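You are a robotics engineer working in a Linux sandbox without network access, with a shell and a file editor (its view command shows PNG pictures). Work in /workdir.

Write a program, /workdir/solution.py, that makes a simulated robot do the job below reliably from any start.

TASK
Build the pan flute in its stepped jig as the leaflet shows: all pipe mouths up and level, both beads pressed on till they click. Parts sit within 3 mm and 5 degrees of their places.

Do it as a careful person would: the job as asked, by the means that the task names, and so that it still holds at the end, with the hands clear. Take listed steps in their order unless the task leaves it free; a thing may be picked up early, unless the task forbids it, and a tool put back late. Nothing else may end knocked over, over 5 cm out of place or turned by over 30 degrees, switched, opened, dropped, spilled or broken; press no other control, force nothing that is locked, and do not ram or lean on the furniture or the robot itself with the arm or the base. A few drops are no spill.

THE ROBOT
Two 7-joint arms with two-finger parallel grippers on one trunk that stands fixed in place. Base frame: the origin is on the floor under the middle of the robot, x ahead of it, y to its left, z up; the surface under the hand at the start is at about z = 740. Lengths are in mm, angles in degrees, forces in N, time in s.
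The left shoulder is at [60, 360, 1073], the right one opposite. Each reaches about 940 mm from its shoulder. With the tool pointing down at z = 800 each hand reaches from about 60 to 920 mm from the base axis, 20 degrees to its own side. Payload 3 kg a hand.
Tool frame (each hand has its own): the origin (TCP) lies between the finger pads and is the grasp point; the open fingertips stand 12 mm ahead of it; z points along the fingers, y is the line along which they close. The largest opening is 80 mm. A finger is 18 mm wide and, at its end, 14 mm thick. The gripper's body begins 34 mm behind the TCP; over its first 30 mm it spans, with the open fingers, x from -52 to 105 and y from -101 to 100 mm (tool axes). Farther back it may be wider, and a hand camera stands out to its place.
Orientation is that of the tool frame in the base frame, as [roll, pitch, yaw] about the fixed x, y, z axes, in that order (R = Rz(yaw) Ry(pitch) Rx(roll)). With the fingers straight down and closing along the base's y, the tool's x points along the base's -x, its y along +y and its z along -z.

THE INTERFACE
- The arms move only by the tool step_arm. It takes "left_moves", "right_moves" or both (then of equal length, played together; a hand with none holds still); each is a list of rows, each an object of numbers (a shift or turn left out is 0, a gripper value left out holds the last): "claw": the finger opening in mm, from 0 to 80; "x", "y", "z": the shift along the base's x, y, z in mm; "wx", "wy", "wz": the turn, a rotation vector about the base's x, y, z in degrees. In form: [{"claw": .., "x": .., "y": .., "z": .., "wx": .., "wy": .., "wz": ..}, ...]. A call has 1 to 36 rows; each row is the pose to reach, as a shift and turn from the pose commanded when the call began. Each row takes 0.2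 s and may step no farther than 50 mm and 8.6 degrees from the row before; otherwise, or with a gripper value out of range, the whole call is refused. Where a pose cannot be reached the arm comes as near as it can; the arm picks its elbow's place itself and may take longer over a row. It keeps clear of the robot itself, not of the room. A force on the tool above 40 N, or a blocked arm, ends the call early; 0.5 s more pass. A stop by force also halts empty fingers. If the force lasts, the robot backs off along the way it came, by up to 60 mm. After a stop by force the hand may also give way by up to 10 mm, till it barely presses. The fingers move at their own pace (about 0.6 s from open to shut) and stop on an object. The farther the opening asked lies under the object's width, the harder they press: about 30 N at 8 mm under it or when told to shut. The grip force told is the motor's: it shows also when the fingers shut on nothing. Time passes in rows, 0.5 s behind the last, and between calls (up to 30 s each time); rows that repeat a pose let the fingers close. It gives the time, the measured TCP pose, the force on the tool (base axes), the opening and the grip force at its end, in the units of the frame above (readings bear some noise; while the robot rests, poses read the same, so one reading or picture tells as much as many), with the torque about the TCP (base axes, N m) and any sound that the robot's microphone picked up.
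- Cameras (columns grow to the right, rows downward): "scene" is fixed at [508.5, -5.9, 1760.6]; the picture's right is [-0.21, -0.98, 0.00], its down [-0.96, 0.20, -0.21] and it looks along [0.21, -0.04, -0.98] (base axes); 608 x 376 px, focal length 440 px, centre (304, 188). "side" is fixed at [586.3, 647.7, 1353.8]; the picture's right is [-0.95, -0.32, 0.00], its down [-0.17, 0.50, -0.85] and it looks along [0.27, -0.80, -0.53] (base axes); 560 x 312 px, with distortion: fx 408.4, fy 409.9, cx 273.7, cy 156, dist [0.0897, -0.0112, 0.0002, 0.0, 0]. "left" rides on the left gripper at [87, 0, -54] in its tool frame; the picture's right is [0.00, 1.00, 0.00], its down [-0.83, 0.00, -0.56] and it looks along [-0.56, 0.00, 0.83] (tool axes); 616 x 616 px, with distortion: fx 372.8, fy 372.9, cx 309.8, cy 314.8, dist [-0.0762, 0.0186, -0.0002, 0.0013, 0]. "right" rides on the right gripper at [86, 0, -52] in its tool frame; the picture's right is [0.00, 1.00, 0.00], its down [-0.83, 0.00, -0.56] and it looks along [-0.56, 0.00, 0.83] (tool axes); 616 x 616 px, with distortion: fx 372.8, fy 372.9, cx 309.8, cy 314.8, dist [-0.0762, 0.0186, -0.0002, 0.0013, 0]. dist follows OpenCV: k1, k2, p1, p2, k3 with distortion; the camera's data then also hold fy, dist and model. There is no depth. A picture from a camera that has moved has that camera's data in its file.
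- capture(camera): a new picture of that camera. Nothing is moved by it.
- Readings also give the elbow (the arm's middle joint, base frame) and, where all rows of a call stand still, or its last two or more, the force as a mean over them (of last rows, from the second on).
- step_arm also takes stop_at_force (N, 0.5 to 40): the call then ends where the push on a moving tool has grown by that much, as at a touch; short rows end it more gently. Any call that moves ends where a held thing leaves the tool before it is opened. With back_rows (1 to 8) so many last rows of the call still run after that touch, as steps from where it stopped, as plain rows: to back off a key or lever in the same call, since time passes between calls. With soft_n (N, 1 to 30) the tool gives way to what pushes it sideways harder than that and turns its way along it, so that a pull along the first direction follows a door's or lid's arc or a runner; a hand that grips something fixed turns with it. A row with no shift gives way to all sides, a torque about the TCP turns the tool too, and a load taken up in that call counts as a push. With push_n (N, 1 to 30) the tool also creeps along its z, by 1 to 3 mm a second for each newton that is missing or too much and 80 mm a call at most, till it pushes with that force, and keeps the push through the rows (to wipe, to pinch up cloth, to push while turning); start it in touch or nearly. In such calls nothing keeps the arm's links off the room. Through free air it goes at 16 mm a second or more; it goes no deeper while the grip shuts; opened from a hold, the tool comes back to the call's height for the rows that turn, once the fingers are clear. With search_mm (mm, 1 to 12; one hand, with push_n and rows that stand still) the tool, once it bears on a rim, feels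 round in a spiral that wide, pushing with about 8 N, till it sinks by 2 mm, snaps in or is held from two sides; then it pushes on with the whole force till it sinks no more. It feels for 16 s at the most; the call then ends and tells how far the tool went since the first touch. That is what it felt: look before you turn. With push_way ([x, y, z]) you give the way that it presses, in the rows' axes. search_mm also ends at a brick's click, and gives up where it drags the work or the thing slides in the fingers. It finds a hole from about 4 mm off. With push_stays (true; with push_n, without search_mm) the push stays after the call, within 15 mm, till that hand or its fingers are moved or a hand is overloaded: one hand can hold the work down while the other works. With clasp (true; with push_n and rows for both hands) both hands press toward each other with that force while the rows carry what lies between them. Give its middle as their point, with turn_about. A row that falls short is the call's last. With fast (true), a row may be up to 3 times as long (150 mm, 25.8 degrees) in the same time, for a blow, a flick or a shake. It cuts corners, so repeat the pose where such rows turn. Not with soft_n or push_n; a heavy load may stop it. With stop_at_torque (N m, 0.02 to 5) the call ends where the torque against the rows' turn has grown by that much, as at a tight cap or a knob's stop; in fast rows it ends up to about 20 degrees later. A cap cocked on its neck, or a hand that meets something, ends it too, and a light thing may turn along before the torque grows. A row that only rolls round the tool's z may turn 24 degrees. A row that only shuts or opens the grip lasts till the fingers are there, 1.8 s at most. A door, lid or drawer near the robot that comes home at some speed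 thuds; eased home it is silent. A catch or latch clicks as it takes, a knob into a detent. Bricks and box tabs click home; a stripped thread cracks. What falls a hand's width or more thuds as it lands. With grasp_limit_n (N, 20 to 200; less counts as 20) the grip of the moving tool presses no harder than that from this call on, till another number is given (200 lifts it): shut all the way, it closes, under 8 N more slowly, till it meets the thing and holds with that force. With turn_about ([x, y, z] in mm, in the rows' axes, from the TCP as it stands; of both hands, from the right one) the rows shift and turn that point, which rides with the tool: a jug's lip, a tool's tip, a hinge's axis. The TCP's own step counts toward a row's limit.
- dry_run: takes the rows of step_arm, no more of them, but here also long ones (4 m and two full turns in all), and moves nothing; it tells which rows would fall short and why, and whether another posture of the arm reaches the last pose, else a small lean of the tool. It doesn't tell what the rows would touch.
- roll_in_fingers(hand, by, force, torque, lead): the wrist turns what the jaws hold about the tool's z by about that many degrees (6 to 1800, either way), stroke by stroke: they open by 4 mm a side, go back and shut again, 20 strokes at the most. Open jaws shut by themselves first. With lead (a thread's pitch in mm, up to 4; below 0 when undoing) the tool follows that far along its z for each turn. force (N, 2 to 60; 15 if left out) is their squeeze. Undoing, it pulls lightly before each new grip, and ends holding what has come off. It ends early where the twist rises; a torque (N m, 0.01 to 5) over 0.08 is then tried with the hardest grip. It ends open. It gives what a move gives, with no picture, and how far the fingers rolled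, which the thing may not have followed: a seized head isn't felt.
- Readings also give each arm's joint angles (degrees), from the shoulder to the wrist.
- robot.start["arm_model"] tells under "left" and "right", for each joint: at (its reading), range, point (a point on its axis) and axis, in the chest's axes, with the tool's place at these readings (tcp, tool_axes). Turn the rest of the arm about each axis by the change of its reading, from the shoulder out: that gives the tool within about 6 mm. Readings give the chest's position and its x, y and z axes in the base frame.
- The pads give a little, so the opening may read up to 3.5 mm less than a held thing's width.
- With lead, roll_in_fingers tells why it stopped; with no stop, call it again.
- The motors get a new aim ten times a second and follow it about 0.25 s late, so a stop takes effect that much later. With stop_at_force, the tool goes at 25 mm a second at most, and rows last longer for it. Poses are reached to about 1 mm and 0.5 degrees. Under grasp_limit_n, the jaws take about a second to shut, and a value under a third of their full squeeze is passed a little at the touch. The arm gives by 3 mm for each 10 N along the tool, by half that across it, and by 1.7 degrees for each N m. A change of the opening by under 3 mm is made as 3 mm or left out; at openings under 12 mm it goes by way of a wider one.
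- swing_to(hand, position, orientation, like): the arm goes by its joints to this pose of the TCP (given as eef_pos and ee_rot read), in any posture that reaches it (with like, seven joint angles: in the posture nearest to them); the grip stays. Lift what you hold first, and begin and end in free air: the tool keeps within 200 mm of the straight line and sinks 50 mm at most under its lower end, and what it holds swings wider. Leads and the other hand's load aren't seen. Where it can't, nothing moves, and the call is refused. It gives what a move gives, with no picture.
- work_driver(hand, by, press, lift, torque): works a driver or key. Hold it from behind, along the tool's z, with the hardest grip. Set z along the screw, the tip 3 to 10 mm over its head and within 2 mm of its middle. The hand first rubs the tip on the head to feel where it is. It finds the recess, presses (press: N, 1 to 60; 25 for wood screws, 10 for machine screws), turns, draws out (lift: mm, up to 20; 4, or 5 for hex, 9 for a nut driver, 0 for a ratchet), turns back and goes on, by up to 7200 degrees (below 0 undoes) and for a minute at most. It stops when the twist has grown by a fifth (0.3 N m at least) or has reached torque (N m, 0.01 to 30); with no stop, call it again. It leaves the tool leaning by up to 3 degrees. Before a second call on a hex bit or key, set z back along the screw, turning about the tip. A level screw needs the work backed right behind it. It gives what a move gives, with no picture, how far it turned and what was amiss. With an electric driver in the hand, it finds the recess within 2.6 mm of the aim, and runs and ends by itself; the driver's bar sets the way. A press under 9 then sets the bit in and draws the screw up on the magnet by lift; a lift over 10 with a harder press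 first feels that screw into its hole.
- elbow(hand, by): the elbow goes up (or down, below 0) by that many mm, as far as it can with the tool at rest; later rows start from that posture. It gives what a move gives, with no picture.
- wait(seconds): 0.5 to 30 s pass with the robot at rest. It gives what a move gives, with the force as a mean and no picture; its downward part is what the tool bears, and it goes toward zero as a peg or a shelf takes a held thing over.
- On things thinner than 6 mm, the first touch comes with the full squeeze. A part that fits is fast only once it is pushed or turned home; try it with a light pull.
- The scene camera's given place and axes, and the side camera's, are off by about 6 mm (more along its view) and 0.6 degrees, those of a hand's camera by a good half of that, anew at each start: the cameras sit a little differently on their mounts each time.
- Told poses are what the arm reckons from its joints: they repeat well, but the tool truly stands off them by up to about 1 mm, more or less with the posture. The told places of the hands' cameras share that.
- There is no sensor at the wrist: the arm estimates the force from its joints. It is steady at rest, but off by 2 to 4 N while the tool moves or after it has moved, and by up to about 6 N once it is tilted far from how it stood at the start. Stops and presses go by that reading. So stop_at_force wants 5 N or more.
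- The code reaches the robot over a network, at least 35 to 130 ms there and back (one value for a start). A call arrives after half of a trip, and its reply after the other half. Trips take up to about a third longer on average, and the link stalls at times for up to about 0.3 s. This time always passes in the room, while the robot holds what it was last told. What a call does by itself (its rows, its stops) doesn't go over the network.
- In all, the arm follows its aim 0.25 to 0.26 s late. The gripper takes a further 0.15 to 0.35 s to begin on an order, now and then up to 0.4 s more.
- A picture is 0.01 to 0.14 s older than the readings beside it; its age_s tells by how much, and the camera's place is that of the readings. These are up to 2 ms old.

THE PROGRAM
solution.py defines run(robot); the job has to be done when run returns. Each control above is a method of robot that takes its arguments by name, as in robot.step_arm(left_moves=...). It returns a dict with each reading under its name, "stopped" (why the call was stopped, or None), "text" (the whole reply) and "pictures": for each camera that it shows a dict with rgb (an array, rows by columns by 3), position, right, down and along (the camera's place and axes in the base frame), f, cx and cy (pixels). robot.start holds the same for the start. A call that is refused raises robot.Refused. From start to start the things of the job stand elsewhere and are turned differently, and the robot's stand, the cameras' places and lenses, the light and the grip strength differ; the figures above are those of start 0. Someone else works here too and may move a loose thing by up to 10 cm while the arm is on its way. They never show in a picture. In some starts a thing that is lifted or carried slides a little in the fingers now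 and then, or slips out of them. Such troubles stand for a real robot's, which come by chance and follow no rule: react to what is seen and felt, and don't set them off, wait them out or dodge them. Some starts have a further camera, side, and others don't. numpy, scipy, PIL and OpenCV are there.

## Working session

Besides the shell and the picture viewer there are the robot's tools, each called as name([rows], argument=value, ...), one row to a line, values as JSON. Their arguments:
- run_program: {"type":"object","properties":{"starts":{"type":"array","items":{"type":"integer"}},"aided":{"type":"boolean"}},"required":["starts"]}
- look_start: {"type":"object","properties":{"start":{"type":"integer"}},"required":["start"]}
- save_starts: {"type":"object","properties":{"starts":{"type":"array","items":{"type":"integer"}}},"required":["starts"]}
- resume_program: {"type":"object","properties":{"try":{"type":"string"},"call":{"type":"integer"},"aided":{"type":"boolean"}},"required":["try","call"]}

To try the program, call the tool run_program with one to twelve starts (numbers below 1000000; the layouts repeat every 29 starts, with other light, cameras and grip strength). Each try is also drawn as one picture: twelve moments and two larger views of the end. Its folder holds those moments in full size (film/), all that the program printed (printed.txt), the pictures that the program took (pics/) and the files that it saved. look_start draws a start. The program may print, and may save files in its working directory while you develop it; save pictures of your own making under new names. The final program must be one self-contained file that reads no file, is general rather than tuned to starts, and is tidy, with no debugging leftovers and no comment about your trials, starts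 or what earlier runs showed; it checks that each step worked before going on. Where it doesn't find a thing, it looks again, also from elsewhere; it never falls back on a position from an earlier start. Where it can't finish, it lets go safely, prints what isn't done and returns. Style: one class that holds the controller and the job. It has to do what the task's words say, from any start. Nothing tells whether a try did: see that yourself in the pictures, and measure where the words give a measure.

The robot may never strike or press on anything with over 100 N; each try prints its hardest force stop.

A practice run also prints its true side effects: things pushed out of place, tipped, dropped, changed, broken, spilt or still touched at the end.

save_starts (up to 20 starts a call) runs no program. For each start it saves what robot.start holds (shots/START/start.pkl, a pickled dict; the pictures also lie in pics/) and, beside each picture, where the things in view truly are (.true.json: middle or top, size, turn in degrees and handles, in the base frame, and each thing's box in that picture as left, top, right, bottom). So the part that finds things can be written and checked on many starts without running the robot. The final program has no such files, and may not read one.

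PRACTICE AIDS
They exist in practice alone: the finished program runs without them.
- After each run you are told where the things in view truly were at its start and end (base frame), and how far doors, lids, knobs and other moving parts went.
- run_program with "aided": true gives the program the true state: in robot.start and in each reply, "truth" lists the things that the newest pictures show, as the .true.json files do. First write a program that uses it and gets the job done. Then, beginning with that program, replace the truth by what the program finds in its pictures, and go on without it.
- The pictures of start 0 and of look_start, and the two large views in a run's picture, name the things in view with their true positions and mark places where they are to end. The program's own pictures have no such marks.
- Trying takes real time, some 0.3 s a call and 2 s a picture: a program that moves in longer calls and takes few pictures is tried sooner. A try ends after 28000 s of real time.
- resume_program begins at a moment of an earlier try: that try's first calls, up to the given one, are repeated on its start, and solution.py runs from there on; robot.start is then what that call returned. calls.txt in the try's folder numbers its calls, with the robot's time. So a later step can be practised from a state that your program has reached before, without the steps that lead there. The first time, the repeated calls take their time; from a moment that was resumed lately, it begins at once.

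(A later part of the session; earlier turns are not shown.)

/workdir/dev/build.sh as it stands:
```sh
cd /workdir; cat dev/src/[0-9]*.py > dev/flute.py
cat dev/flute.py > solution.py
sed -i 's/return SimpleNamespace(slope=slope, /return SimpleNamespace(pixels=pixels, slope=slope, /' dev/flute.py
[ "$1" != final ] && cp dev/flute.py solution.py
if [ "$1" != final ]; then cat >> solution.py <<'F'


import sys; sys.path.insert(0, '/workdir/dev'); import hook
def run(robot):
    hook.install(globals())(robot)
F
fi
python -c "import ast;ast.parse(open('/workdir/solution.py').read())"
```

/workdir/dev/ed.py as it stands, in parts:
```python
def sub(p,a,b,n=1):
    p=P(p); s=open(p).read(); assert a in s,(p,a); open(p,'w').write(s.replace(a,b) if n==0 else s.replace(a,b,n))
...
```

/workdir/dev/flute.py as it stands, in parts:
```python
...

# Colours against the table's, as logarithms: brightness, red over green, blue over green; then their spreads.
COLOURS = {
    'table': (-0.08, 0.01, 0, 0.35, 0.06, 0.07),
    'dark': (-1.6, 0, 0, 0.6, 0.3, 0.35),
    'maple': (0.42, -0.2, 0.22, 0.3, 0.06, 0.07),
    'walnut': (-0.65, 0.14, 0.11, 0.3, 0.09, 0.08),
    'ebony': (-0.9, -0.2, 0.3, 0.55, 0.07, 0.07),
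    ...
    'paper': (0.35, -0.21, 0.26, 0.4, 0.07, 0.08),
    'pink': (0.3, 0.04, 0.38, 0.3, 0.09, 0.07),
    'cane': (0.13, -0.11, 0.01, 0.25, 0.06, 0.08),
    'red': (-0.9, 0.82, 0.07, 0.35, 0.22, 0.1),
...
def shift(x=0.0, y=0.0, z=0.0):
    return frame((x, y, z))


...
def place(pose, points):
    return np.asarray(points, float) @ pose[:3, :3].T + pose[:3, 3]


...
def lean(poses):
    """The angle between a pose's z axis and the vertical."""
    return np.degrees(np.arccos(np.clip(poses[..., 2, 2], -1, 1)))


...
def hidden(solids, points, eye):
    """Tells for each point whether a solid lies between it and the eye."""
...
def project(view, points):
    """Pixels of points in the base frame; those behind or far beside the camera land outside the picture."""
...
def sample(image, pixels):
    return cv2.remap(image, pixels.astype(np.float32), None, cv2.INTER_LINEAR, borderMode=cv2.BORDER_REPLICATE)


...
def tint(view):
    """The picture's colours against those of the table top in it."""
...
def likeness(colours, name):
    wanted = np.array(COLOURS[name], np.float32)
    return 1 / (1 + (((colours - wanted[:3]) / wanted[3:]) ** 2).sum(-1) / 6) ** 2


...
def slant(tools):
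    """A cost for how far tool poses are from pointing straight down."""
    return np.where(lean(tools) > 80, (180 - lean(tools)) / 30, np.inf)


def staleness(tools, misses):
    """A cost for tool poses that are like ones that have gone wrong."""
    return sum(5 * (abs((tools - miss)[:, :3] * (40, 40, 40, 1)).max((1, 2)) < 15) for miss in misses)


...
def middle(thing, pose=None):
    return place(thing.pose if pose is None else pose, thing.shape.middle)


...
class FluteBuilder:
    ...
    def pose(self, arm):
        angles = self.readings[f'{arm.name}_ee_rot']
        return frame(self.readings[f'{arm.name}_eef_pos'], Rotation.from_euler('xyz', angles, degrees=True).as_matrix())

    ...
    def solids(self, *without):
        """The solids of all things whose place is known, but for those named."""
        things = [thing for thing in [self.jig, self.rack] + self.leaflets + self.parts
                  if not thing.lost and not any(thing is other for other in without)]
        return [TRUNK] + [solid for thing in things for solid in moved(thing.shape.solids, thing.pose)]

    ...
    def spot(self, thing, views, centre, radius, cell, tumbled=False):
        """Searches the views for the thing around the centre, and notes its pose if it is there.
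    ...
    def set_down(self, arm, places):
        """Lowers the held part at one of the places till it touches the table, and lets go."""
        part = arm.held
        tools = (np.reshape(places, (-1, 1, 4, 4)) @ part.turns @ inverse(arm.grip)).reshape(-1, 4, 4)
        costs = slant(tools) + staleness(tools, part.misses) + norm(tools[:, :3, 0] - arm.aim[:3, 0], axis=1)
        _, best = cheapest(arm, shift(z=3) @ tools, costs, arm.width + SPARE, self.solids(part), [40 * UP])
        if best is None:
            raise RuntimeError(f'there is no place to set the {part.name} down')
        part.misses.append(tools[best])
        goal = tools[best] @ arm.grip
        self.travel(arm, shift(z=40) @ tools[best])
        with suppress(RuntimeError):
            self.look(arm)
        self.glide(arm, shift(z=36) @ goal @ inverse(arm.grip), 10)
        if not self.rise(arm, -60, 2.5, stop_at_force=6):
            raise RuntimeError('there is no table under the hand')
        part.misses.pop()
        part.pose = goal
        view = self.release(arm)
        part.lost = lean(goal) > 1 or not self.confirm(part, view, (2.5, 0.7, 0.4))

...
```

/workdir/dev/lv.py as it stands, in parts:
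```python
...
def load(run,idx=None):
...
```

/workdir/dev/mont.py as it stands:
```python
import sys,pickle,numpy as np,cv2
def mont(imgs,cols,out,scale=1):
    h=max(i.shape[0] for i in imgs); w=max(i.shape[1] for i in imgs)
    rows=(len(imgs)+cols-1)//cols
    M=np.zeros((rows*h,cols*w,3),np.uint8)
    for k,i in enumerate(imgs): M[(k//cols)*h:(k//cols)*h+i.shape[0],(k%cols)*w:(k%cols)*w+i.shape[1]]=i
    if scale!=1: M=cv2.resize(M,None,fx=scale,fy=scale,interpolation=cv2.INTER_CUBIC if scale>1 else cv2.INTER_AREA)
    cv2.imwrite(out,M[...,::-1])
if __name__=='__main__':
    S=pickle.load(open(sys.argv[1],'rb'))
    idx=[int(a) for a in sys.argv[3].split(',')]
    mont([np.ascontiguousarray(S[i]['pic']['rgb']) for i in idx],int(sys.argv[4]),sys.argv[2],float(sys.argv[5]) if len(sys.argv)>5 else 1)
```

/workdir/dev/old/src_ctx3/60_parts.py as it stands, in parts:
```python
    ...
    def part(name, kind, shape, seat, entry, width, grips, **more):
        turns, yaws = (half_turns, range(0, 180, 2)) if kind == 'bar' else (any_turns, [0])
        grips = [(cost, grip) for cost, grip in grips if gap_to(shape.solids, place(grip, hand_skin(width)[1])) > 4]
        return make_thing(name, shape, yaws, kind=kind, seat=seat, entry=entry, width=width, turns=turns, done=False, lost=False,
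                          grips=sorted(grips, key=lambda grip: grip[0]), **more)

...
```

```bash
cd /workdir && cat dev/hook.py dev/t_032.py dev/show.py dev/lv.py dev/ck.py dev/ed.py; ls -d 0* | tail -30
```

```text
"""Development logging, wrapped round the clean program."""
import numpy as np; np.set_printoptions(suppress=True)
import pickle, time, os, functools, traceback, numpy as np, cv2
def install(G):
    B=G['FluteBuilder']; LOG=[]; t0=time.time(); VIEWS=[]; G['VIEWS']=VIEWS
    f=open('log.txt','a')
    def log(*a):
        print(f'[{time.time()-t0:5.0f}]',*a,file=f,flush=True)
    G['log']=log
    tw=lambda T:np.array2string(G['to_twist'](T),precision=2,suppress_small=True,max_line_width=200)
    G['tw']=tw
    play=B.play
    def play2(self,arm,poses,claw=None,**o):
        try:
            F=G.get('FAULTS',{}); f=arm.held and F.get(arm.held.name)
            if f and not o and claw is None and len(poses)>1:
                f[0]-=1
                if f[0]<0:
                    del F[arm.held.name]; k=max(1,int(len(poses)*f[1])); play(self,arm,poses[:k]); poses=poses[k-1:]
                    for c in (arm.width+5,0): self.robot.step_arm(**{arm.name+'_moves':[dict(claw=float(c))]*3})
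                    print('DROPPED',arm.held.name,'at',self.pose(arm)[:3,3].round(),'t',self.readings['clock']); log('DROPPED',arm.held.name)
            r=play(self,arm,poses,claw,**o)
        except RuntimeError as ex:
            R=self.readings; h=arm.name; log(f'  play! {h[0]} n={len(poses)} t={R["clock"]} at',self.pose(arm)[:3,3].round(1),'F',R[h+'_wrist_force'],'gap',R[h+'_finger_gap'],{k:v for k,v in R.items() if not k.startswith(('left','right','chest')) and k not in('text','pictures','clock','truth')}); raise
        R=self.readings; h=arm.name; p=self.pose(arm); g=poses[-1]
        e=np.r_[p[:3,3]-g[:3,3],G['to_twist'](p@G['inverse'](g))[3:]]
        txt=R['text'].split('clock')[0].strip().replace('\n',' ')
        extra={k:v for k,v in R.items() if not k.startswith(('left','right','chest')) and k not in('text','stopped','pictures','clock','truth')}
        log(f'  play {h[0]} n={len(poses)} claw={claw} {o or ""} t={R["clock"]} at',p[:3,3].round(1),'err',e.round(1),'F',R[h+'_wrist_force'],'gap',R[h+'_finger_gap'],R[h+'_finger_force'],'q',np.round(R[h+'_joint angles']).astype(int),txt[:300],extra or '')
        return r
    B.play=play2
    look=B.look; inspect=B.inspect
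    def note(self,arm,v):
        if hasattr(v,'id'): return
        v.id=len(VIEWS)
        VIEWS.append(dict(rgb=v.rgb.astype(np.uint8),told=v.told,pose=v.pose,focal=v.focal,centre=v.centre,dist=v.dist,arm=arm.name,tool=self.pose(arm),gap=self.gap(arm),held=arm.held and arm.held.name,grip=arm.grip,truth=getattr(self.robot,'truth',None),
            things={t.name:t.pose for t in [self.jig,self.rack]+self.parts}))
        log(f'  look #{v.id}')
    def look2(self,arm):
        v=look(self,arm); note(self,arm,v); return v
    def inspect2(self,arm,v):
        note(self,arm,v); return inspect(self,arm,v)
    B.look=look2; B.inspect=inspect2
    fit=G['fit']; QUIET=[]; spot=B.spot
    def spot2(self,thing,views,*a):
        QUIET.append(1)
        try: r=spot(self,thing,views,*a)
        finally: QUIET.pop()
        if r: G['fit'](views,thing.shape,thing.pose,np.full(6,.01),self.solids(thing)); log('    lean',round(G['lean'](thing.pose)))
        return r
    B.spot=spot2
    def fit2(views,shape,guess,spread,others=(),pivot=np.eye(4)):
        t=time.time(); r=fit(views,shape,guess,spread,others,pivot)
        name=getattr(shape,'name','whole')
        if QUIET: return r
        log(f'    fit {name} {[getattr(v,"id","s") for v in views]} sup {r.support:.2f} n {r.count} at',r.pose[:3,3].round(1),round(G['heading'](r.pose),1),'d',tw(G['inverse'](guess@pivot)@r.pose@pivot),f'{time.time()-t:.1f}s')
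        for v in views:
            if hasattr(v,'id') and r.count:
                e=G['edge_evidence'](v,shape,r.pose,pivot,list(others),np.zeros(6))
                if e is not None: VIEWS[v.id].setdefault('fits',[]).append((name,r.pose,r.support,e.pixels.astype(np.float32),(e.strength*(abs(e.shifts)<1.2)).max(1)>.15))
        return r
    G['fit']=fit2
    def show(a):
        if isinstance(a,list) and len(a)>8 and hasattr(a[0],'rolls'): return f'{len(a)}holds'
        if hasattr(a,'name'): return a.name
        if isinstance(a,np.ndarray): return str((a[:3,3] if a.shape==(4,4) else a).round(1)) if a.size<=16 else '[..]'
        if isinstance(a,(list,tuple)): return '['+','.join(show(x) for x in a[:8])+']'
        if hasattr(a,'id'): return f'#{a.id}'
        return str(a)[:60]
    skip=('play','listen','look','pose','gap','solids','glide','rise','set_gap','__init__','load','seat_of','seated','hands','on_table','plan_stroke','plan_push','effort','onward_cost','attempt','use','descend','advance','possible','cells','reach','remoteness')
    for n,m in list(vars(B).items()):
        if callable(m) and n not in skip and not isinstance(m,staticmethod):
            def w(self,*a,_m=m,_n=n,**k):
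                if _n=='plan' and len(a)>4: return _m(self,*a,**k)
                log(_n,*[show(x) for x in a]); t=time.time()
                try: r=_m(self,*a,**k)
                except RuntimeError as e: log(_n,'RAISED',e); raise
                if r is not None: log(_n,'->',show(r),f'{time.time()-t:.1f}s')
                return r
            setattr(B,n,w)
    import types
    class Counting:
        def __init__(s,r,start,n): s.r=r; s.start=start; s.n=n; s.Refused=r.Refused
        def __getattr__(s,k):
            m=getattr(s.r,k)
            def call(*a,**kw):
                s.n+=1; r=m(*a,**kw); s.truth=r.get('truth') if isinstance(r,dict) else None
                if k=='capture' and r.get('truth'): log('    TRUE',*[f"{t['name'][-4:]}{t['size'][2]:.0f}:{t['centre']}/{t.get('tilt')}".replace('.0','').replace(' ','') for t in r['truth'] if 'bead' in t['name'] or ('flute' in t['name'] and t.get('tilt'))])
                return r
            return call
    TK=('pose','done','lost','seat','misses','shut_in','clicked'); AK=('jig','mount','calibrated','parked','aim','grip','anchor','width','origin')
    def save(b,tag):
        st=dict(start=b.robot.start,n=b.robot.n,tag=tag,clock=b.readings['clock'],things=[{k:getattr(t,k) for k in TK if hasattr(t,k)} for t in [b.jig,b.rack]+b.parts],
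                own={k:getattr(b,k) for k in ('ground','bare','clicks')},
                leaflets=[l.pose for l in b.leaflets],arms=[dict({k:getattr(a,k) for k in AK if hasattr(a,k)},held=a.held and a.held.name) for a in b.arms],readings={k:v for k,v in b.readings.items() if k!='pictures'})
        st['start']={k:v for k,v in st['start'].items()}
        st['start']['pictures']={k:dict(v,rgb=np.zeros((8,8,3),np.uint8)) for k,v in st['start']['pictures'].items()}
        pickle.dump(st,open(f'ck_{b.robot.n:03d}.pkl','wb')); log('CHECKPOINT',b.robot.n,tag)
    for n in ('advance','seat','free_bead'):
        def w(self,*a,_m=getattr(B,n),_n=n):
            save(self,_n+' '+show(a[0])); return _m(self,*a)
        setattr(B,n,w)
    attempt=B.attempt
    def attempt2(self,step,*a):
        def st(*a):
            try: step(*a)
            except Exception as e:
                print(f'TROUBLE t={self.readings["clock"]:.0f} n={self.robot.n}',*[show(x) for x in a[:1]],':',e); log('TROUBLE',e); raise
        return attempt(self,st,*a)
    B.attempt=attempt2
    for n in ('seek','move_aside','topple','rake','rake_with_pipe','press','empty_hand'):
        def w(self,*a,_m=getattr(B,n),_n=n):
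            t=self.readings['clock']; r=_m(self,*a)
            if r is not False: print(f'{_n} t={t:.0f}..{self.readings["clock"]:.0f}',*[show(x) for x in a])
            return r
        setattr(B,n,w)
    def restore(robot,st):
        b=B(Counting(robot,st['start'],st['n'])); b.readings=st['readings']; b.unseen=[]; vars(b).update(st['own'])
        for t,d in zip([b.jig,b.rack]+b.parts,st['things']): vars(t).update(d)
        for p in st['leaflets']:
            l=G['make_fixture']('leaflet',G['leaflet_shape'](),[0]); l.pose=p; l.lost=False; b.leaflets.append(l)
        for a,d in zip(b.arms,st['arms']): vars(a).update(d); a.held=next((p for p in b.parts if p.name==d['held']),None)
        b.survey=lambda rank:None; b.tag=st['tag']
        if not b.tag.startswith('free_bead'): b.free_bead=lambda bead:None
        return b
    G['restore']=restore
    def run(robot):
        if robot.start['clock']>1: b=restore(robot,pickle.load(open('/workdir/runs/'+open('/workdir/dev/resume.txt').read().strip(),'rb')))
        else: b=B(Counting(robot,robot.start,0)); b.tag=''
        for t in [b.jig,b.rack]+b.parts: t.shape.name=t.name
        if os.path.exists('/workdir/dev/faults.txt'):
            rng=np.random.default_rng(int(abs(b.readings['left_eef_pos'][0])*10+abs(b.readings['right_eef_pos'][1])*1000))
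            names=[p.name for p in b.parts]; pick=list(rng.choice(names[1:8],2,replace=False))+[rng.choice([names[0],names[8],names[9],names[10]])]
            G['FAULTS']={n:[int(rng.random()<.6),rng.uniform(.3,.9)] for n in pick}
        try:
            if os.path.exists('/workdir/dev/exp.py'): exec(open('/workdir/dev/exp.py').read(),G); G['experiment'](b)
            else:
                if b.tag.startswith('seat'): b.attempt(b.seat,b.hands()[0])
                b.build(); b.finish()
        except Exception as e: print('CRASH',repr(e)); log(traceback.format_exc())
        for a in b.arms: log('mount',a.name,tw(a.mount))
        print('real',round(time.time()-t0),'clock',b.readings['clock'],'clicks',b.clicks,'leaflets',len(b.leaflets))
        pickle.dump(dict(views=VIEWS,mount={a.name:a.mount for a in b.arms},jig=b.jig.pose),open('views.pkl','wb'))
    return run
from lv import *; from ck import ck
import time
b=ck('032_start506/ck_218.pkl'); part=b.parts[4]
for ids,c,r,cell in (([27,28,26],(684.5,-22.8,748),24,2.),([25,26],(698,32,740),240,3.),([36,37,35],(635.8,-172.5,748),24,2.),([2,3,1],(760.7,.4,770),24,2.)):
    D,V=load('032_start506',ids); t=time.time(); print(ids,b.spot(part,V,np.array(c),r,cell,True),part.pose[:3,3].round(1),middle(part).round(1),round(lean(part.pose)),'%.1fs'%(time.time()-t))
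import sys,pickle,numpy as np,cv2
sys.path.insert(0,'/workdir/dev')
from mont import mont
def draw(v,k,sc=1,fits=True):
    im=cv2.resize(v['rgb'],None,fx=sc,fy=sc,interpolation=cv2.INTER_CUBIC) if sc!=1 else v['rgb'].copy()
    last={}
    for f in v.get('fits',[]): last[f[0]]=f
    for name,pose,sup,px,ok in (last.values() if fits else []):
        for p,g in zip(px,ok): cv2.circle(im,tuple(int(a) for a in ((p+.5)*sc-.5)*16),11,(0,255,0) if g else (255,0,0),-1,cv2.LINE_AA,4)
    cv2.putText(im,f"#{k} {v['arm'][0]}",(5,22),0,.7,(0,255,255),2)
    return im
if __name__=='__main__':
    D=pickle.load(open(f'/workdir/runs/{sys.argv[1]}/views.pkl','rb'))['views']
    idx=[]
    for a in sys.argv[2].split(','):
        idx+= list(range(int(a.split('-')[0]),min(int(a.split('-')[1])+1,len(D)))) if '-' in a else [int(a)]
    sc=float(sys.argv[4]) if len(sys.argv)>4 else 1
    mont([draw(D[i],i,max(sc,1),len(sys.argv)<6) for i in idx],int(sys.argv[3]),'/workdir/v/m.png',min(sc,1))
import sys,glob;sys.path.insert(0,'/workdir/dev')
from flute import *; from tl import *
import t_reach
def P(c,a,z=740): return shift(c[0],c[1],z)@turn('z',a)
def load(run,idx=None):
    D=pickle.load(open(f'/workdir/runs/{run}/views.pkl','rb')); V=[]
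    for k,d in enumerate(D['views']):
        if idx is not None and k not in idx: continue
        A=d['pose'][:3,:3]
        v=make_view(dict(rgb=d['rgb'],position=d['pose'][:3,3],right=A[:,0],down=A[:,1],along=A[:,2],f=d['focal'][0],fy=d['focal'][1],cx=d['centre'][0],cy=d['centre'][1],dist=d['dist']))
        v.told=d['told']; v.pose=v.told@D['mount'][d['arm']]; v.d=d; v.id=k; v.tool=d['tool']
        v.solids=moved([Solid(s.pose,s.half+1,s.round) for s in hand_solids(d['gap'])[:7]],d['tool']); V.append(v)
    return D,V
def true(s):
    th,pipes,rack,jig,leaf=t_reach.layout(s%29)
    g=lambda n:[P(t['centre'],t['yaw']) for t in th if n in t['name']]
    T={'jig':jig,'rack':rack,'pegged bar':g('pegged')[0],'upper bar':g('upper')[0],'first bead':g('bead')[0],'second bead':g('bead')[1]}
    for L,c in zip(PIPE_LENGTHS,PIPE_COLOURS): T[c+' pipe']=pipes[L]
    return T,leaf
def things():
    return [make_fixture('jig',jig_shape(),range(0,360,3)),make_fixture('rack',rack_shape(),range(0,180,3))]+make_parts()
import sys,glob,pickle,types; sys.path.insert(0,'/workdir/dev')
import numpy as np; np.set_printoptions(suppress=True,precision=2,linewidth=200)
import flute; from flute import *
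def ck(path):
    st=pickle.load(open('/workdir/runs/'+path,'rb'))
    b=FluteBuilder(types.SimpleNamespace(start=st['start'],Refused=KeyError)); b.readings=st['readings']; b.unseen=[]; vars(b).update(st['own'])
    for t,d in zip([b.jig,b.rack]+b.parts,st['things']): vars(t).update(d)
    for p in st['leaflets']:
        l=make_fixture('leaflet',leaflet_shape(),[0]); l.pose=p; l.lost=False; b.leaflets.append(l)
    for a,d in zip(b.arms,st['arms']): vars(a).update(d); a.held=next((p for p in b.parts if p.name==d['held']),None)
    return b
def sub(p,a,b,n=1):
    p=P(p); s=open(p).read(); assert a in s,(p,a); open(p,'w').write(s.replace(a,b) if n==0 else s.replace(a,b,n))
def between(p,a,b,new):
    p=P(p); s=open(p).read(); i=s.index(a); j=s.index(b,i) if b else len(s); open(p,'w').write(s[:i]+new+s[j:])
def P(p):
    import glob
    return glob.glob(f'/workdir/dev/src/{p}_*.py')[0] if p.isdigit() else pls: cannot access '0*': No such file or directory
```

```bash
cd /workdir && python dev/show.py 036_start523 107-114 4 0.6 nofits; grep -n -A60 "CHECKPOINT 270" runs/036_start523/log.txt | grep -v "play " | cut -c1-220 | head -70
```

```text
947:[  594] CHECKPOINT 270 advance second bead
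948-[  594] seek second bead
949-[  594] view_of right [ 797.4 -125.8  770. ] 340 -50 -20 jig
950-[  595] travel right [674.6 -53.5 976.4] 80
952-[  598]   look #98
953-[  598] view_of -> [#98] 3.4s
954-[  598] view_of right [ 797.4 -125.8  770. ] 340 50 -20 jig
955-[  598] travel right [ 764.7 -180.  1012.7] 80
957-[  601]   look #99
958-[  601] view_of -> [#99] 3.2s
959-[  601] spot second bead [#98,#99] [ 797.4 -125.8  740. ] 240 3.0 True
960-[  604] spot -> False 3.1s
961-[  604] view_of right [ 797.4 -125.8  770. ] 340 140 -20 jig
962-[  604] travel right [ 814.3 -136.9 1020. ] 80
964-[  608]   look #100
965-[  608] view_of -> [#100] 4.4s
966-[  608] view_of right [ 797.4 -125.8  770. ] 340 -140 -20 jig
967-[  609] travel right [ 817.2 -121.8 1020. ] 80
969-[  611]   look #101
970-[  611] view_of -> [#101] 2.4s
971-[  611] spot second bead [#98,#99,#100,#101] [ 797.4 -125.8  740. ] 240 3.0 True
972-[  615] spot -> False 4.4s
973-[  615] view_of right [764.9 -35.5 768.7] 480 -60 -20 jig
974-[  615] travel right [ 661.1   25.7 1139.2] 80
976-[  623]   look #102
977-[  623] view_of -> [#102] 7.5s
978-[  623] view_of right [764.9 -35.5 768.7] 480 60 -20 jig
979-[  623] travel right [ 703.6 -139.3 1139.2] 80
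981-[  626]   look #103
982-[  626] view_of -> [#103] 3.3s
983-[  626] spot second bead [#100,#101,#102,#103] [764.9 -35.5 738.7] 380 3.0 True
984-[  637] spot -> False 10.5s
985-[  637] view_of right [764.9 -35.5 768.7] 480 150 -20 jig
986-[  637] travel right [ 703.6 -139.3 1139.2] 80
988-[  644]   look #104
989-[  644] view_of -> [#104] 7.9s
990-[  644] view_of right [764.9 -35.5 768.7] 480 -150 -20 jig
991-[  645] travel right [ 636.3   94.7 1112.6] 80
993-[  648]   look #105
994-[  648] view_of -> [#105] 3.6s
995-[  648] view_of right [764.9 -35.5 768.7] 480 0 -20 jig
996-[  648] travel right [ 659.9  -94.8 1139.2] 80
998-[  651]   look #106
999-[  651] view_of -> [#106] 3.2s
1000-[  651] spot second bead [#103,#104,#105,#106] [764.9 -35.5 738.7] 380 3.0 True
1001-[  662] spot -> False 11.0s
1002-[  662] seek RAISED the second bead is nowhere to be seen
1003-[  662] TROUBLE the second bead is nowhere to be seen
1004-[  662] CHECKPOINT 288 advance second bead
1005-[  662] seek second bead
1006-[  662] view_of right [ 797.4 -125.8  770. ] 340 -10 -20 jig
1007-[  662] travel right [ 751.8 -169.7 1012.7] 80
```

View /workdir/v/m.png

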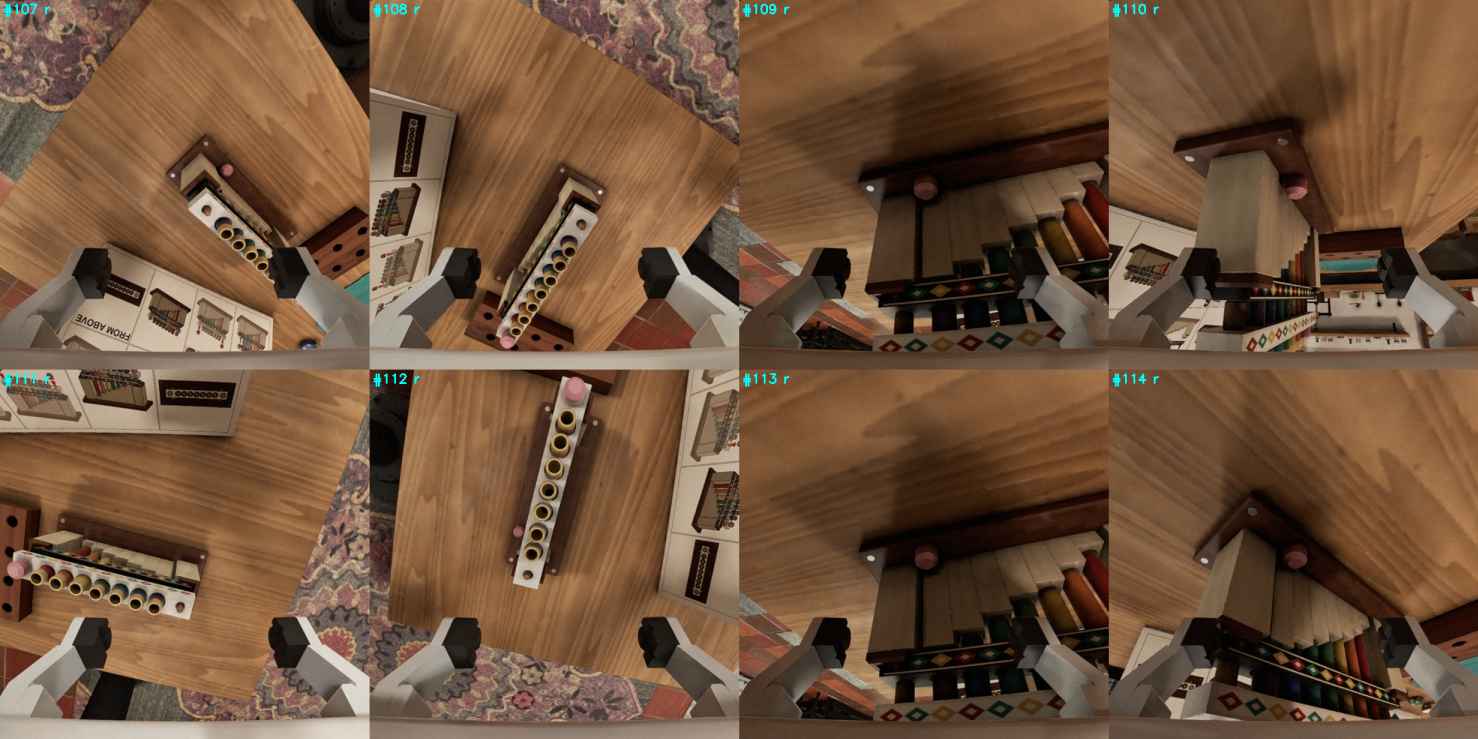

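```bash
cd /workdir && cat > dev/t_523.py <<'E'
from lv import *; from ck import ck
import time
b=ck('036_start523/ck_270.pkl'); part=b.parts[-1]
if not part.lost: part=b.parts[-2]
c=np.array([733,-101,761.])
D,V=load('036_start523',[98,99,100,101,102,103,104,105,106,107,108,109,110,111,112,113,114,117,118])
for v in V:
    pts=place(shift(733,-101,752),part.shape.marks[0][2]); px=project(v,pts)
    col=sample(tint(v),px[None])[0]
    print(v.id,(~hidden(b.solids(part)+v.solids,pts,v.pose[:3,3])).sum(),px.mean(0).round(),col.mean(0),col.std(0),likeness(col,'pink').mean().round(2))
for ids in ([109,110,108],[113,114,112],[117,118,116]):
    D,V=load('036_start523',ids); t=time.time(); part.lost=True
    r=b.spot(part,V,c,24,2.,True)
    print(ids,r,middle(part).round(1),round(lean(part.pose)),'%.1fs'%(time.time()-t))
E
cd dev && python t_523.py
```

```text
Traceback (most recent call last):
  File "/workdir/dev/t_523.py", line 1, in <module>
    from lv import *; from ck import ck
    ^^^^^^^^^^^^^^^^
  File "/workdir/dev/lv.py", line 3, in <module>
    import t_reach
  File "/workdir/dev/t_reach.py", line 4, in <module>
    found=pickle.load(open('dev/found.pkl','rb'))
                      ~~~~^^^^^^^^^^^^^^^^^^^^^^
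FileNotFoundError: [Errno 2] No such file or directory: 'dev/found.pkl'
```

```bash
cd /workdir && python dev/t_523.py
```

```text
98 7 [296. 250.] [-0.35  0.21  0.33] [0.12 0.02 0.02] 0.18
99 7 [384. 301.] [0.05 0.13 0.33] [0.05 0.01 0.01] 0.52
100 0 [321. 379.] [ 0.45 -0.26  0.31] [0.03 0.01 0.01] 0.11
101 0 [268. 368.] [ 0.36 -0.25  0.26] [0.1  0.02 0.08] 0.09
102 7 [254. 317.] [-0.22  0.17  0.35] [0.14 0.01 0.01] 0.3
103 7 [305. 260.] [-0.    0.13  0.34] [0.12 0.01 0.01] 0.51
104 7 [305. 259.] [0.03 0.13 0.34] [0.06 0.01 0.01] 0.54
105 7 [258. 329.] [-0.62  0.23  0.3 ] [0.16 0.03 0.02] 0.09
106 7 [277. 269.] [0.02 0.14 0.35] [0.06 0.02 0.  ] 0.53
107 7 [379. 284.] [0.08 0.13 0.33] [0.03 0.01 0.01] 0.56
108 0 [355. 366.] [-0.15 -0.16  0.2 ] [0.56 0.11 0.14] 0.07
109 7 [313. 318.] [-0.48  0.23  0.29] [0.14 0.02 0.01] 0.11
110 7 [314. 323.] [0.11 0.13 0.33] [0.16 0.03 0.02] 0.58
111 0 [268. 368.] [ 0.35 -0.25  0.26] [0.11 0.02 0.09] 0.09
112 7 [249. 269.] [0.02 0.12 0.33] [0.16 0.04 0.01] 0.56
113 7 [314. 318.] [-0.48  0.23  0.3 ] [0.14 0.02 0.02] 0.11
114 7 [315. 319.] [-0.5   0.24  0.29] [0.12 0.03 0.02] 0.1
117 7 [312. 318.] [-0.51  0.25  0.29] [0.13 0.02 0.02] 0.09
118 7 [312. 319.] [-0.58  0.24  0.27] [0.1  0.02 0.01] 0.07
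[109, 110, 108] False [ 797.4 -125.9  910. ] 0 1.4s
[113, 114, 112] False [ 797.4 -125.9  910. ] 0 1.1s
[117, 118, 116] False [ 797.4 -125.9  910. ] 0 0.1s
```

```bash
cd /workdir && cat > dev/e12.py <<'E'
from ed import *
sub('00',"""# Colours against the table's, as logarithms: brightness, red over green, blue over green; then their spreads.
""","""# Colours against the table's, as logarithms: brightness, red over green, blue over green; then their spreads.
# A second row gives the colour in deep shadow.
""")
sub('00',"""    'pink': (0.3, 0.04, 0.38, 0.3, 0.09, 0.07),
""","""    'pink': ((0.3, 0.04, 0.38, 0.3, 0.09, 0.07), (-0.3, 0.2, 0.31, 0.3, 0.05, 0.04)),
""")
sub('40',"""    wanted = np.array(COLOURS[name], np.float32)
    return 1 / (1 + (((colours - wanted[:3]) / wanted[3:]) ** 2).sum(-1) / 6) ** 2
""","""    misses = [(((colours - row[:3]) / row[3:]) ** 2).sum(-1) for row in np.float32(COLOURS[name]).reshape(-1, 6)]
    return 1 / (1 + np.min(misses, 0) / 6) ** 2
""")
sub('70',"""        costs = slant(tools) + staleness(tools, part.misses) + norm(tools[:, :3, 0] - arm.aim[:3, 0], axis=1)
""","""        costs = slant(tools) + staleness(tools, part.misses) + norm(tools[:, :3, 0] - arm.aim[:3, 0], axis=1)
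        costs += norm(tools[:, :3, 3] - arm.aim[:3, 3], axis=1) / 150
""")
E
cd dev && python e12.py && cd .. && sh dev/build.sh && python dev/t_523.py | tail -3; python dev/show.py 036_start546 102-110 3 0.8 nofits; grep -n -A50 "CHECKPOINT 276" runs/036_start546/log.txt | grep -v "play " | cut -c1-220 | head -40; cat dev/t_survey.py dev/t_drop.py
```

```text
[109, 110, 108] True [ 734.2 -102.6  759.6] 1 1.3s
[113, 114, 112] True [ 734.  -102.6  759.9] 1 2.4s
[117, 118, 116] True [ 734.  -102.5  759.7] 1 1.5s
1023:[  795] CHECKPOINT 276 advance upper bar
1024-[  795] seek upper bar
1025-[  795] view_of right [732.8 -84.9 770. ] 340 -50 -20 jig
1026-[  795] travel right [ 713.9  -73.  1020.3] 80
1028-[  798]   look #102
1029-[  798] view_of -> [#102] 3.9s
1030-[  798] view_of right [732.8 -84.9 770. ] 340 50 -20 jig
1031-[  799] travel right [ 726.1 -106.3 1020.3] 80
1033-[  802]   look #103
1034-[  802] view_of -> [#103] 3.4s
1035-[  802] spot upper bar [#102,#103] [732.8 -84.9 740. ] 240 3.0 True
1036-[  806] spot -> False 4.1s
1037-[  806] view_of right [732.8 -84.9 770. ] 340 140 -20 jig
1038-[  806] travel right [ 711.8  -80.2 1020.4] 80
1040-[  811]   look #104
1041-[  811] view_of -> [#104] 5.3s
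1042-[  811] view_of right [732.8 -84.9 770. ] 340 -140 -20 jig
1043-[  811] travel right [ 727.9  -63.1 1020.3] 80
1045-[  816]   look #105
1046-[  816] view_of -> [#105] 5.0s
1047-[  816] spot upper bar [#102,#103,#104,#105] [732.8 -84.9 740. ] 240 3.0 True
1048-[  824] spot -> False 7.5s
1049-[  824] view_of right [764.9 -84.8 769.8] 480 -60 -20 jig
1050-[  824] travel right [ 658.8  -22.2 1140. ] 80
1052-[  830]   look #106
1053-[  830] view_of -> [#106] 6.5s
1054-[  830] view_of right [764.9 -84.8 769.8] 480 60 -20 jig
1055-[  830] travel right [ 677. -171. 1140.] 80
1057-[  833]   look #107
1058-[  833] view_of -> [#107] 2.9s
1059-[  833] spot upper bar [#104,#105,#106,#107] [764.9 -84.8 739.8] 380 3.0 True
1060-[  845] spot -> False 11.8s
1061-[  845] view_of right [764.9 -84.8 769.8] 480 150 -20 jig
1062-[  845] travel right [ 677. -171. 1140.] 80
1064-[  854]   look #108
1065-[  854] view_of -> [#108] 9.1s
1066-[  854] view_of right [764.9 -84.8 769.8] 480 -150 -20 jig
1067-[  854] travel right [ 678.6    3.1 1140. ] 80
1069-[  857]   look #109
1070-[  857] view_of -> [#109] 3.3s
"""Replays the survey's searches on saved calibration views; draws the table map."""
from t_plan import *; from mont import mont
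def surveyed(run,n=5):
    s=int(run.split('start')[1]); D,V=load(run,range(n)); b=FluteBuilder(types.SimpleNamespace(start=start(s%29)))
    b.park=lambda a:None; b.robot.capture=lambda camera:start(s%29); 
    def cal(arm): b.jig.pose=D['jig']; return V
    b.calibrate=cal; b.seek=lambda t:print('SEEK',t.name); b.survey(0)
    for a in b.arms: a.calibrated=True; a.parked=True
    return s,b,V
def top(b,title,extra=()):
    im=cv2.resize(np.where(b.bare[::-1,::-1,None],np.uint8([255,240,200]),np.uint8([150,150,150])),(604,604),interpolation=cv2.INTER_NEAREST); c=b.jig.pose[:2,3]
    px=lambda p:(np.c_[302-(p[:,1]-c[1])*.75,302-(p[:,0]-c[0])*.75]).astype(np.int32)
    for t,col in [(l,(90,90,90)) for l in b.leaflets]+[(b.jig,(120,80,30)),(b.rack,(120,80,30))]+[(p,(255,0,0)) for p in b.parts]:
        for s in moved(t.shape.solids,t.pose) if not t.lost else []: cv2.polylines(im,[cv2.convexHull(px(skin([s],8)))],True,col,1)
    for s in extra: cv2.polylines(im,[cv2.convexHull(px(skin([s],8)))],True,(0,150,0),1)
    cv2.putText(im,title,(5,20),0,.7,(0,0,0),2); return im
if __name__=='__main__':
    ims=[]
    for run in sys.argv[2:]:
        t0=time.time(); s,b,V=surveyed(run); T,leaf=true(s); off=b.jig.pose@inverse(T['jig']); o=[]
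        for t in [b.rack]+b.parts:
            o.append('LOST:'+t.name if t.lost else '%.1f'%min(np.linalg.norm((off@T[n])[:2,3]-t.pose[:2,3]) for n in T if n.split()[-1]=='bead'==t.name.split()[-1] or n==t.name))
        print(run,s%29,len(b.leaflets),*o,round(time.time()-t0),flush=True); ims.append(top(b,run))
        pickle.dump(dict(poses=[t.pose for t in [b.jig,b.rack]+b.parts],leaflets=[l.pose for l in b.leaflets],bare=b.bare,ground=b.ground),open(f'/workdir/dev/surveys/{s%29}.pkl','wb'))
    mont(ims,4,sys.argv[1],.7)
import sys,re,time; sys.path.insert(0,'/workdir/dev')
from lv import *; from ck import ck
import flute
def cases(run):
    """after each drop: the part, ids of its two views"""
    L=open(f'/workdir/runs/{run}/log.txt').read().split('\n'); out=[]; cur=None
    for l in L:
        m=re.search(r'\] pick (.*?) namespace',l)
        if m: cur=[m.group(1),[],False]; out.append(cur)
        if cur and 'claw=40' in l: cur[2]=True
        m=re.search(r'look #(\d+)',l)
        if m and cur and cur[2] and len(cur[1])<2: cur[1].append(int(m.group(1)))
    return [(a,b) for a,b,c in out if c and len(b)==2]
def truth_of(part,V):
    for v in V[::-1]:
        for t in v.d['truth'] or []:
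            if 'size' in t and (part.kind=='pipe' and 'pipe' in t['name'] and t['size'][2]==2*part.shape.middle[2] or part.kind=='bar' and part.name.split()[0] in t['name']): return [t]
        if part.kind=='bead':
            b=[t for t in v.d['truth'] or [] if 'bead' in t['name']]
            if len(b)==2: return b
    return []
if __name__=='__main__':
  for run in sys.argv[1:]:
    b=ck(sorted(glob.glob(f'/workdir/runs/{run}/ck_*'))[-1].split('runs/')[1]); P={p.name:p for p in b.parts}
    for name,ids in cases(run):
        D,V=load(run,ids); part=P[name]
        for p in b.parts:
            if not p.lost: p.pose=V[0].d['things'][p.name]
        part.pose=V[0].d['things'][name]; part.lost=True
        if 'pipe' in name or 'upper' in name or 'bead' in name:
            if b.parts[0].lost: b.parts[0].lost=False; b.parts[0].pose=V[0].d['things']['pegged bar']
            t0=time.time(); ok=b.spot(part,V,upright(part.pose)[:3,3],240,3.0,True)
            T=truth_of(part,V)
            err=min([np.linalg.norm(middle(part)-t['centre']) for t in T],default=-1)
            print(run[-3:],name,ids,'found' if ok else 'NONE ',*((middle(part).round(),'lean',round(lean(part.pose)),'err %.1f'%err,'BAD' if err>5 else '') if ok else ()),'| true',[(t['centre'],t['tilt']) for t in T],'%.1fs'%(time.time()-t0),flush=True)
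```

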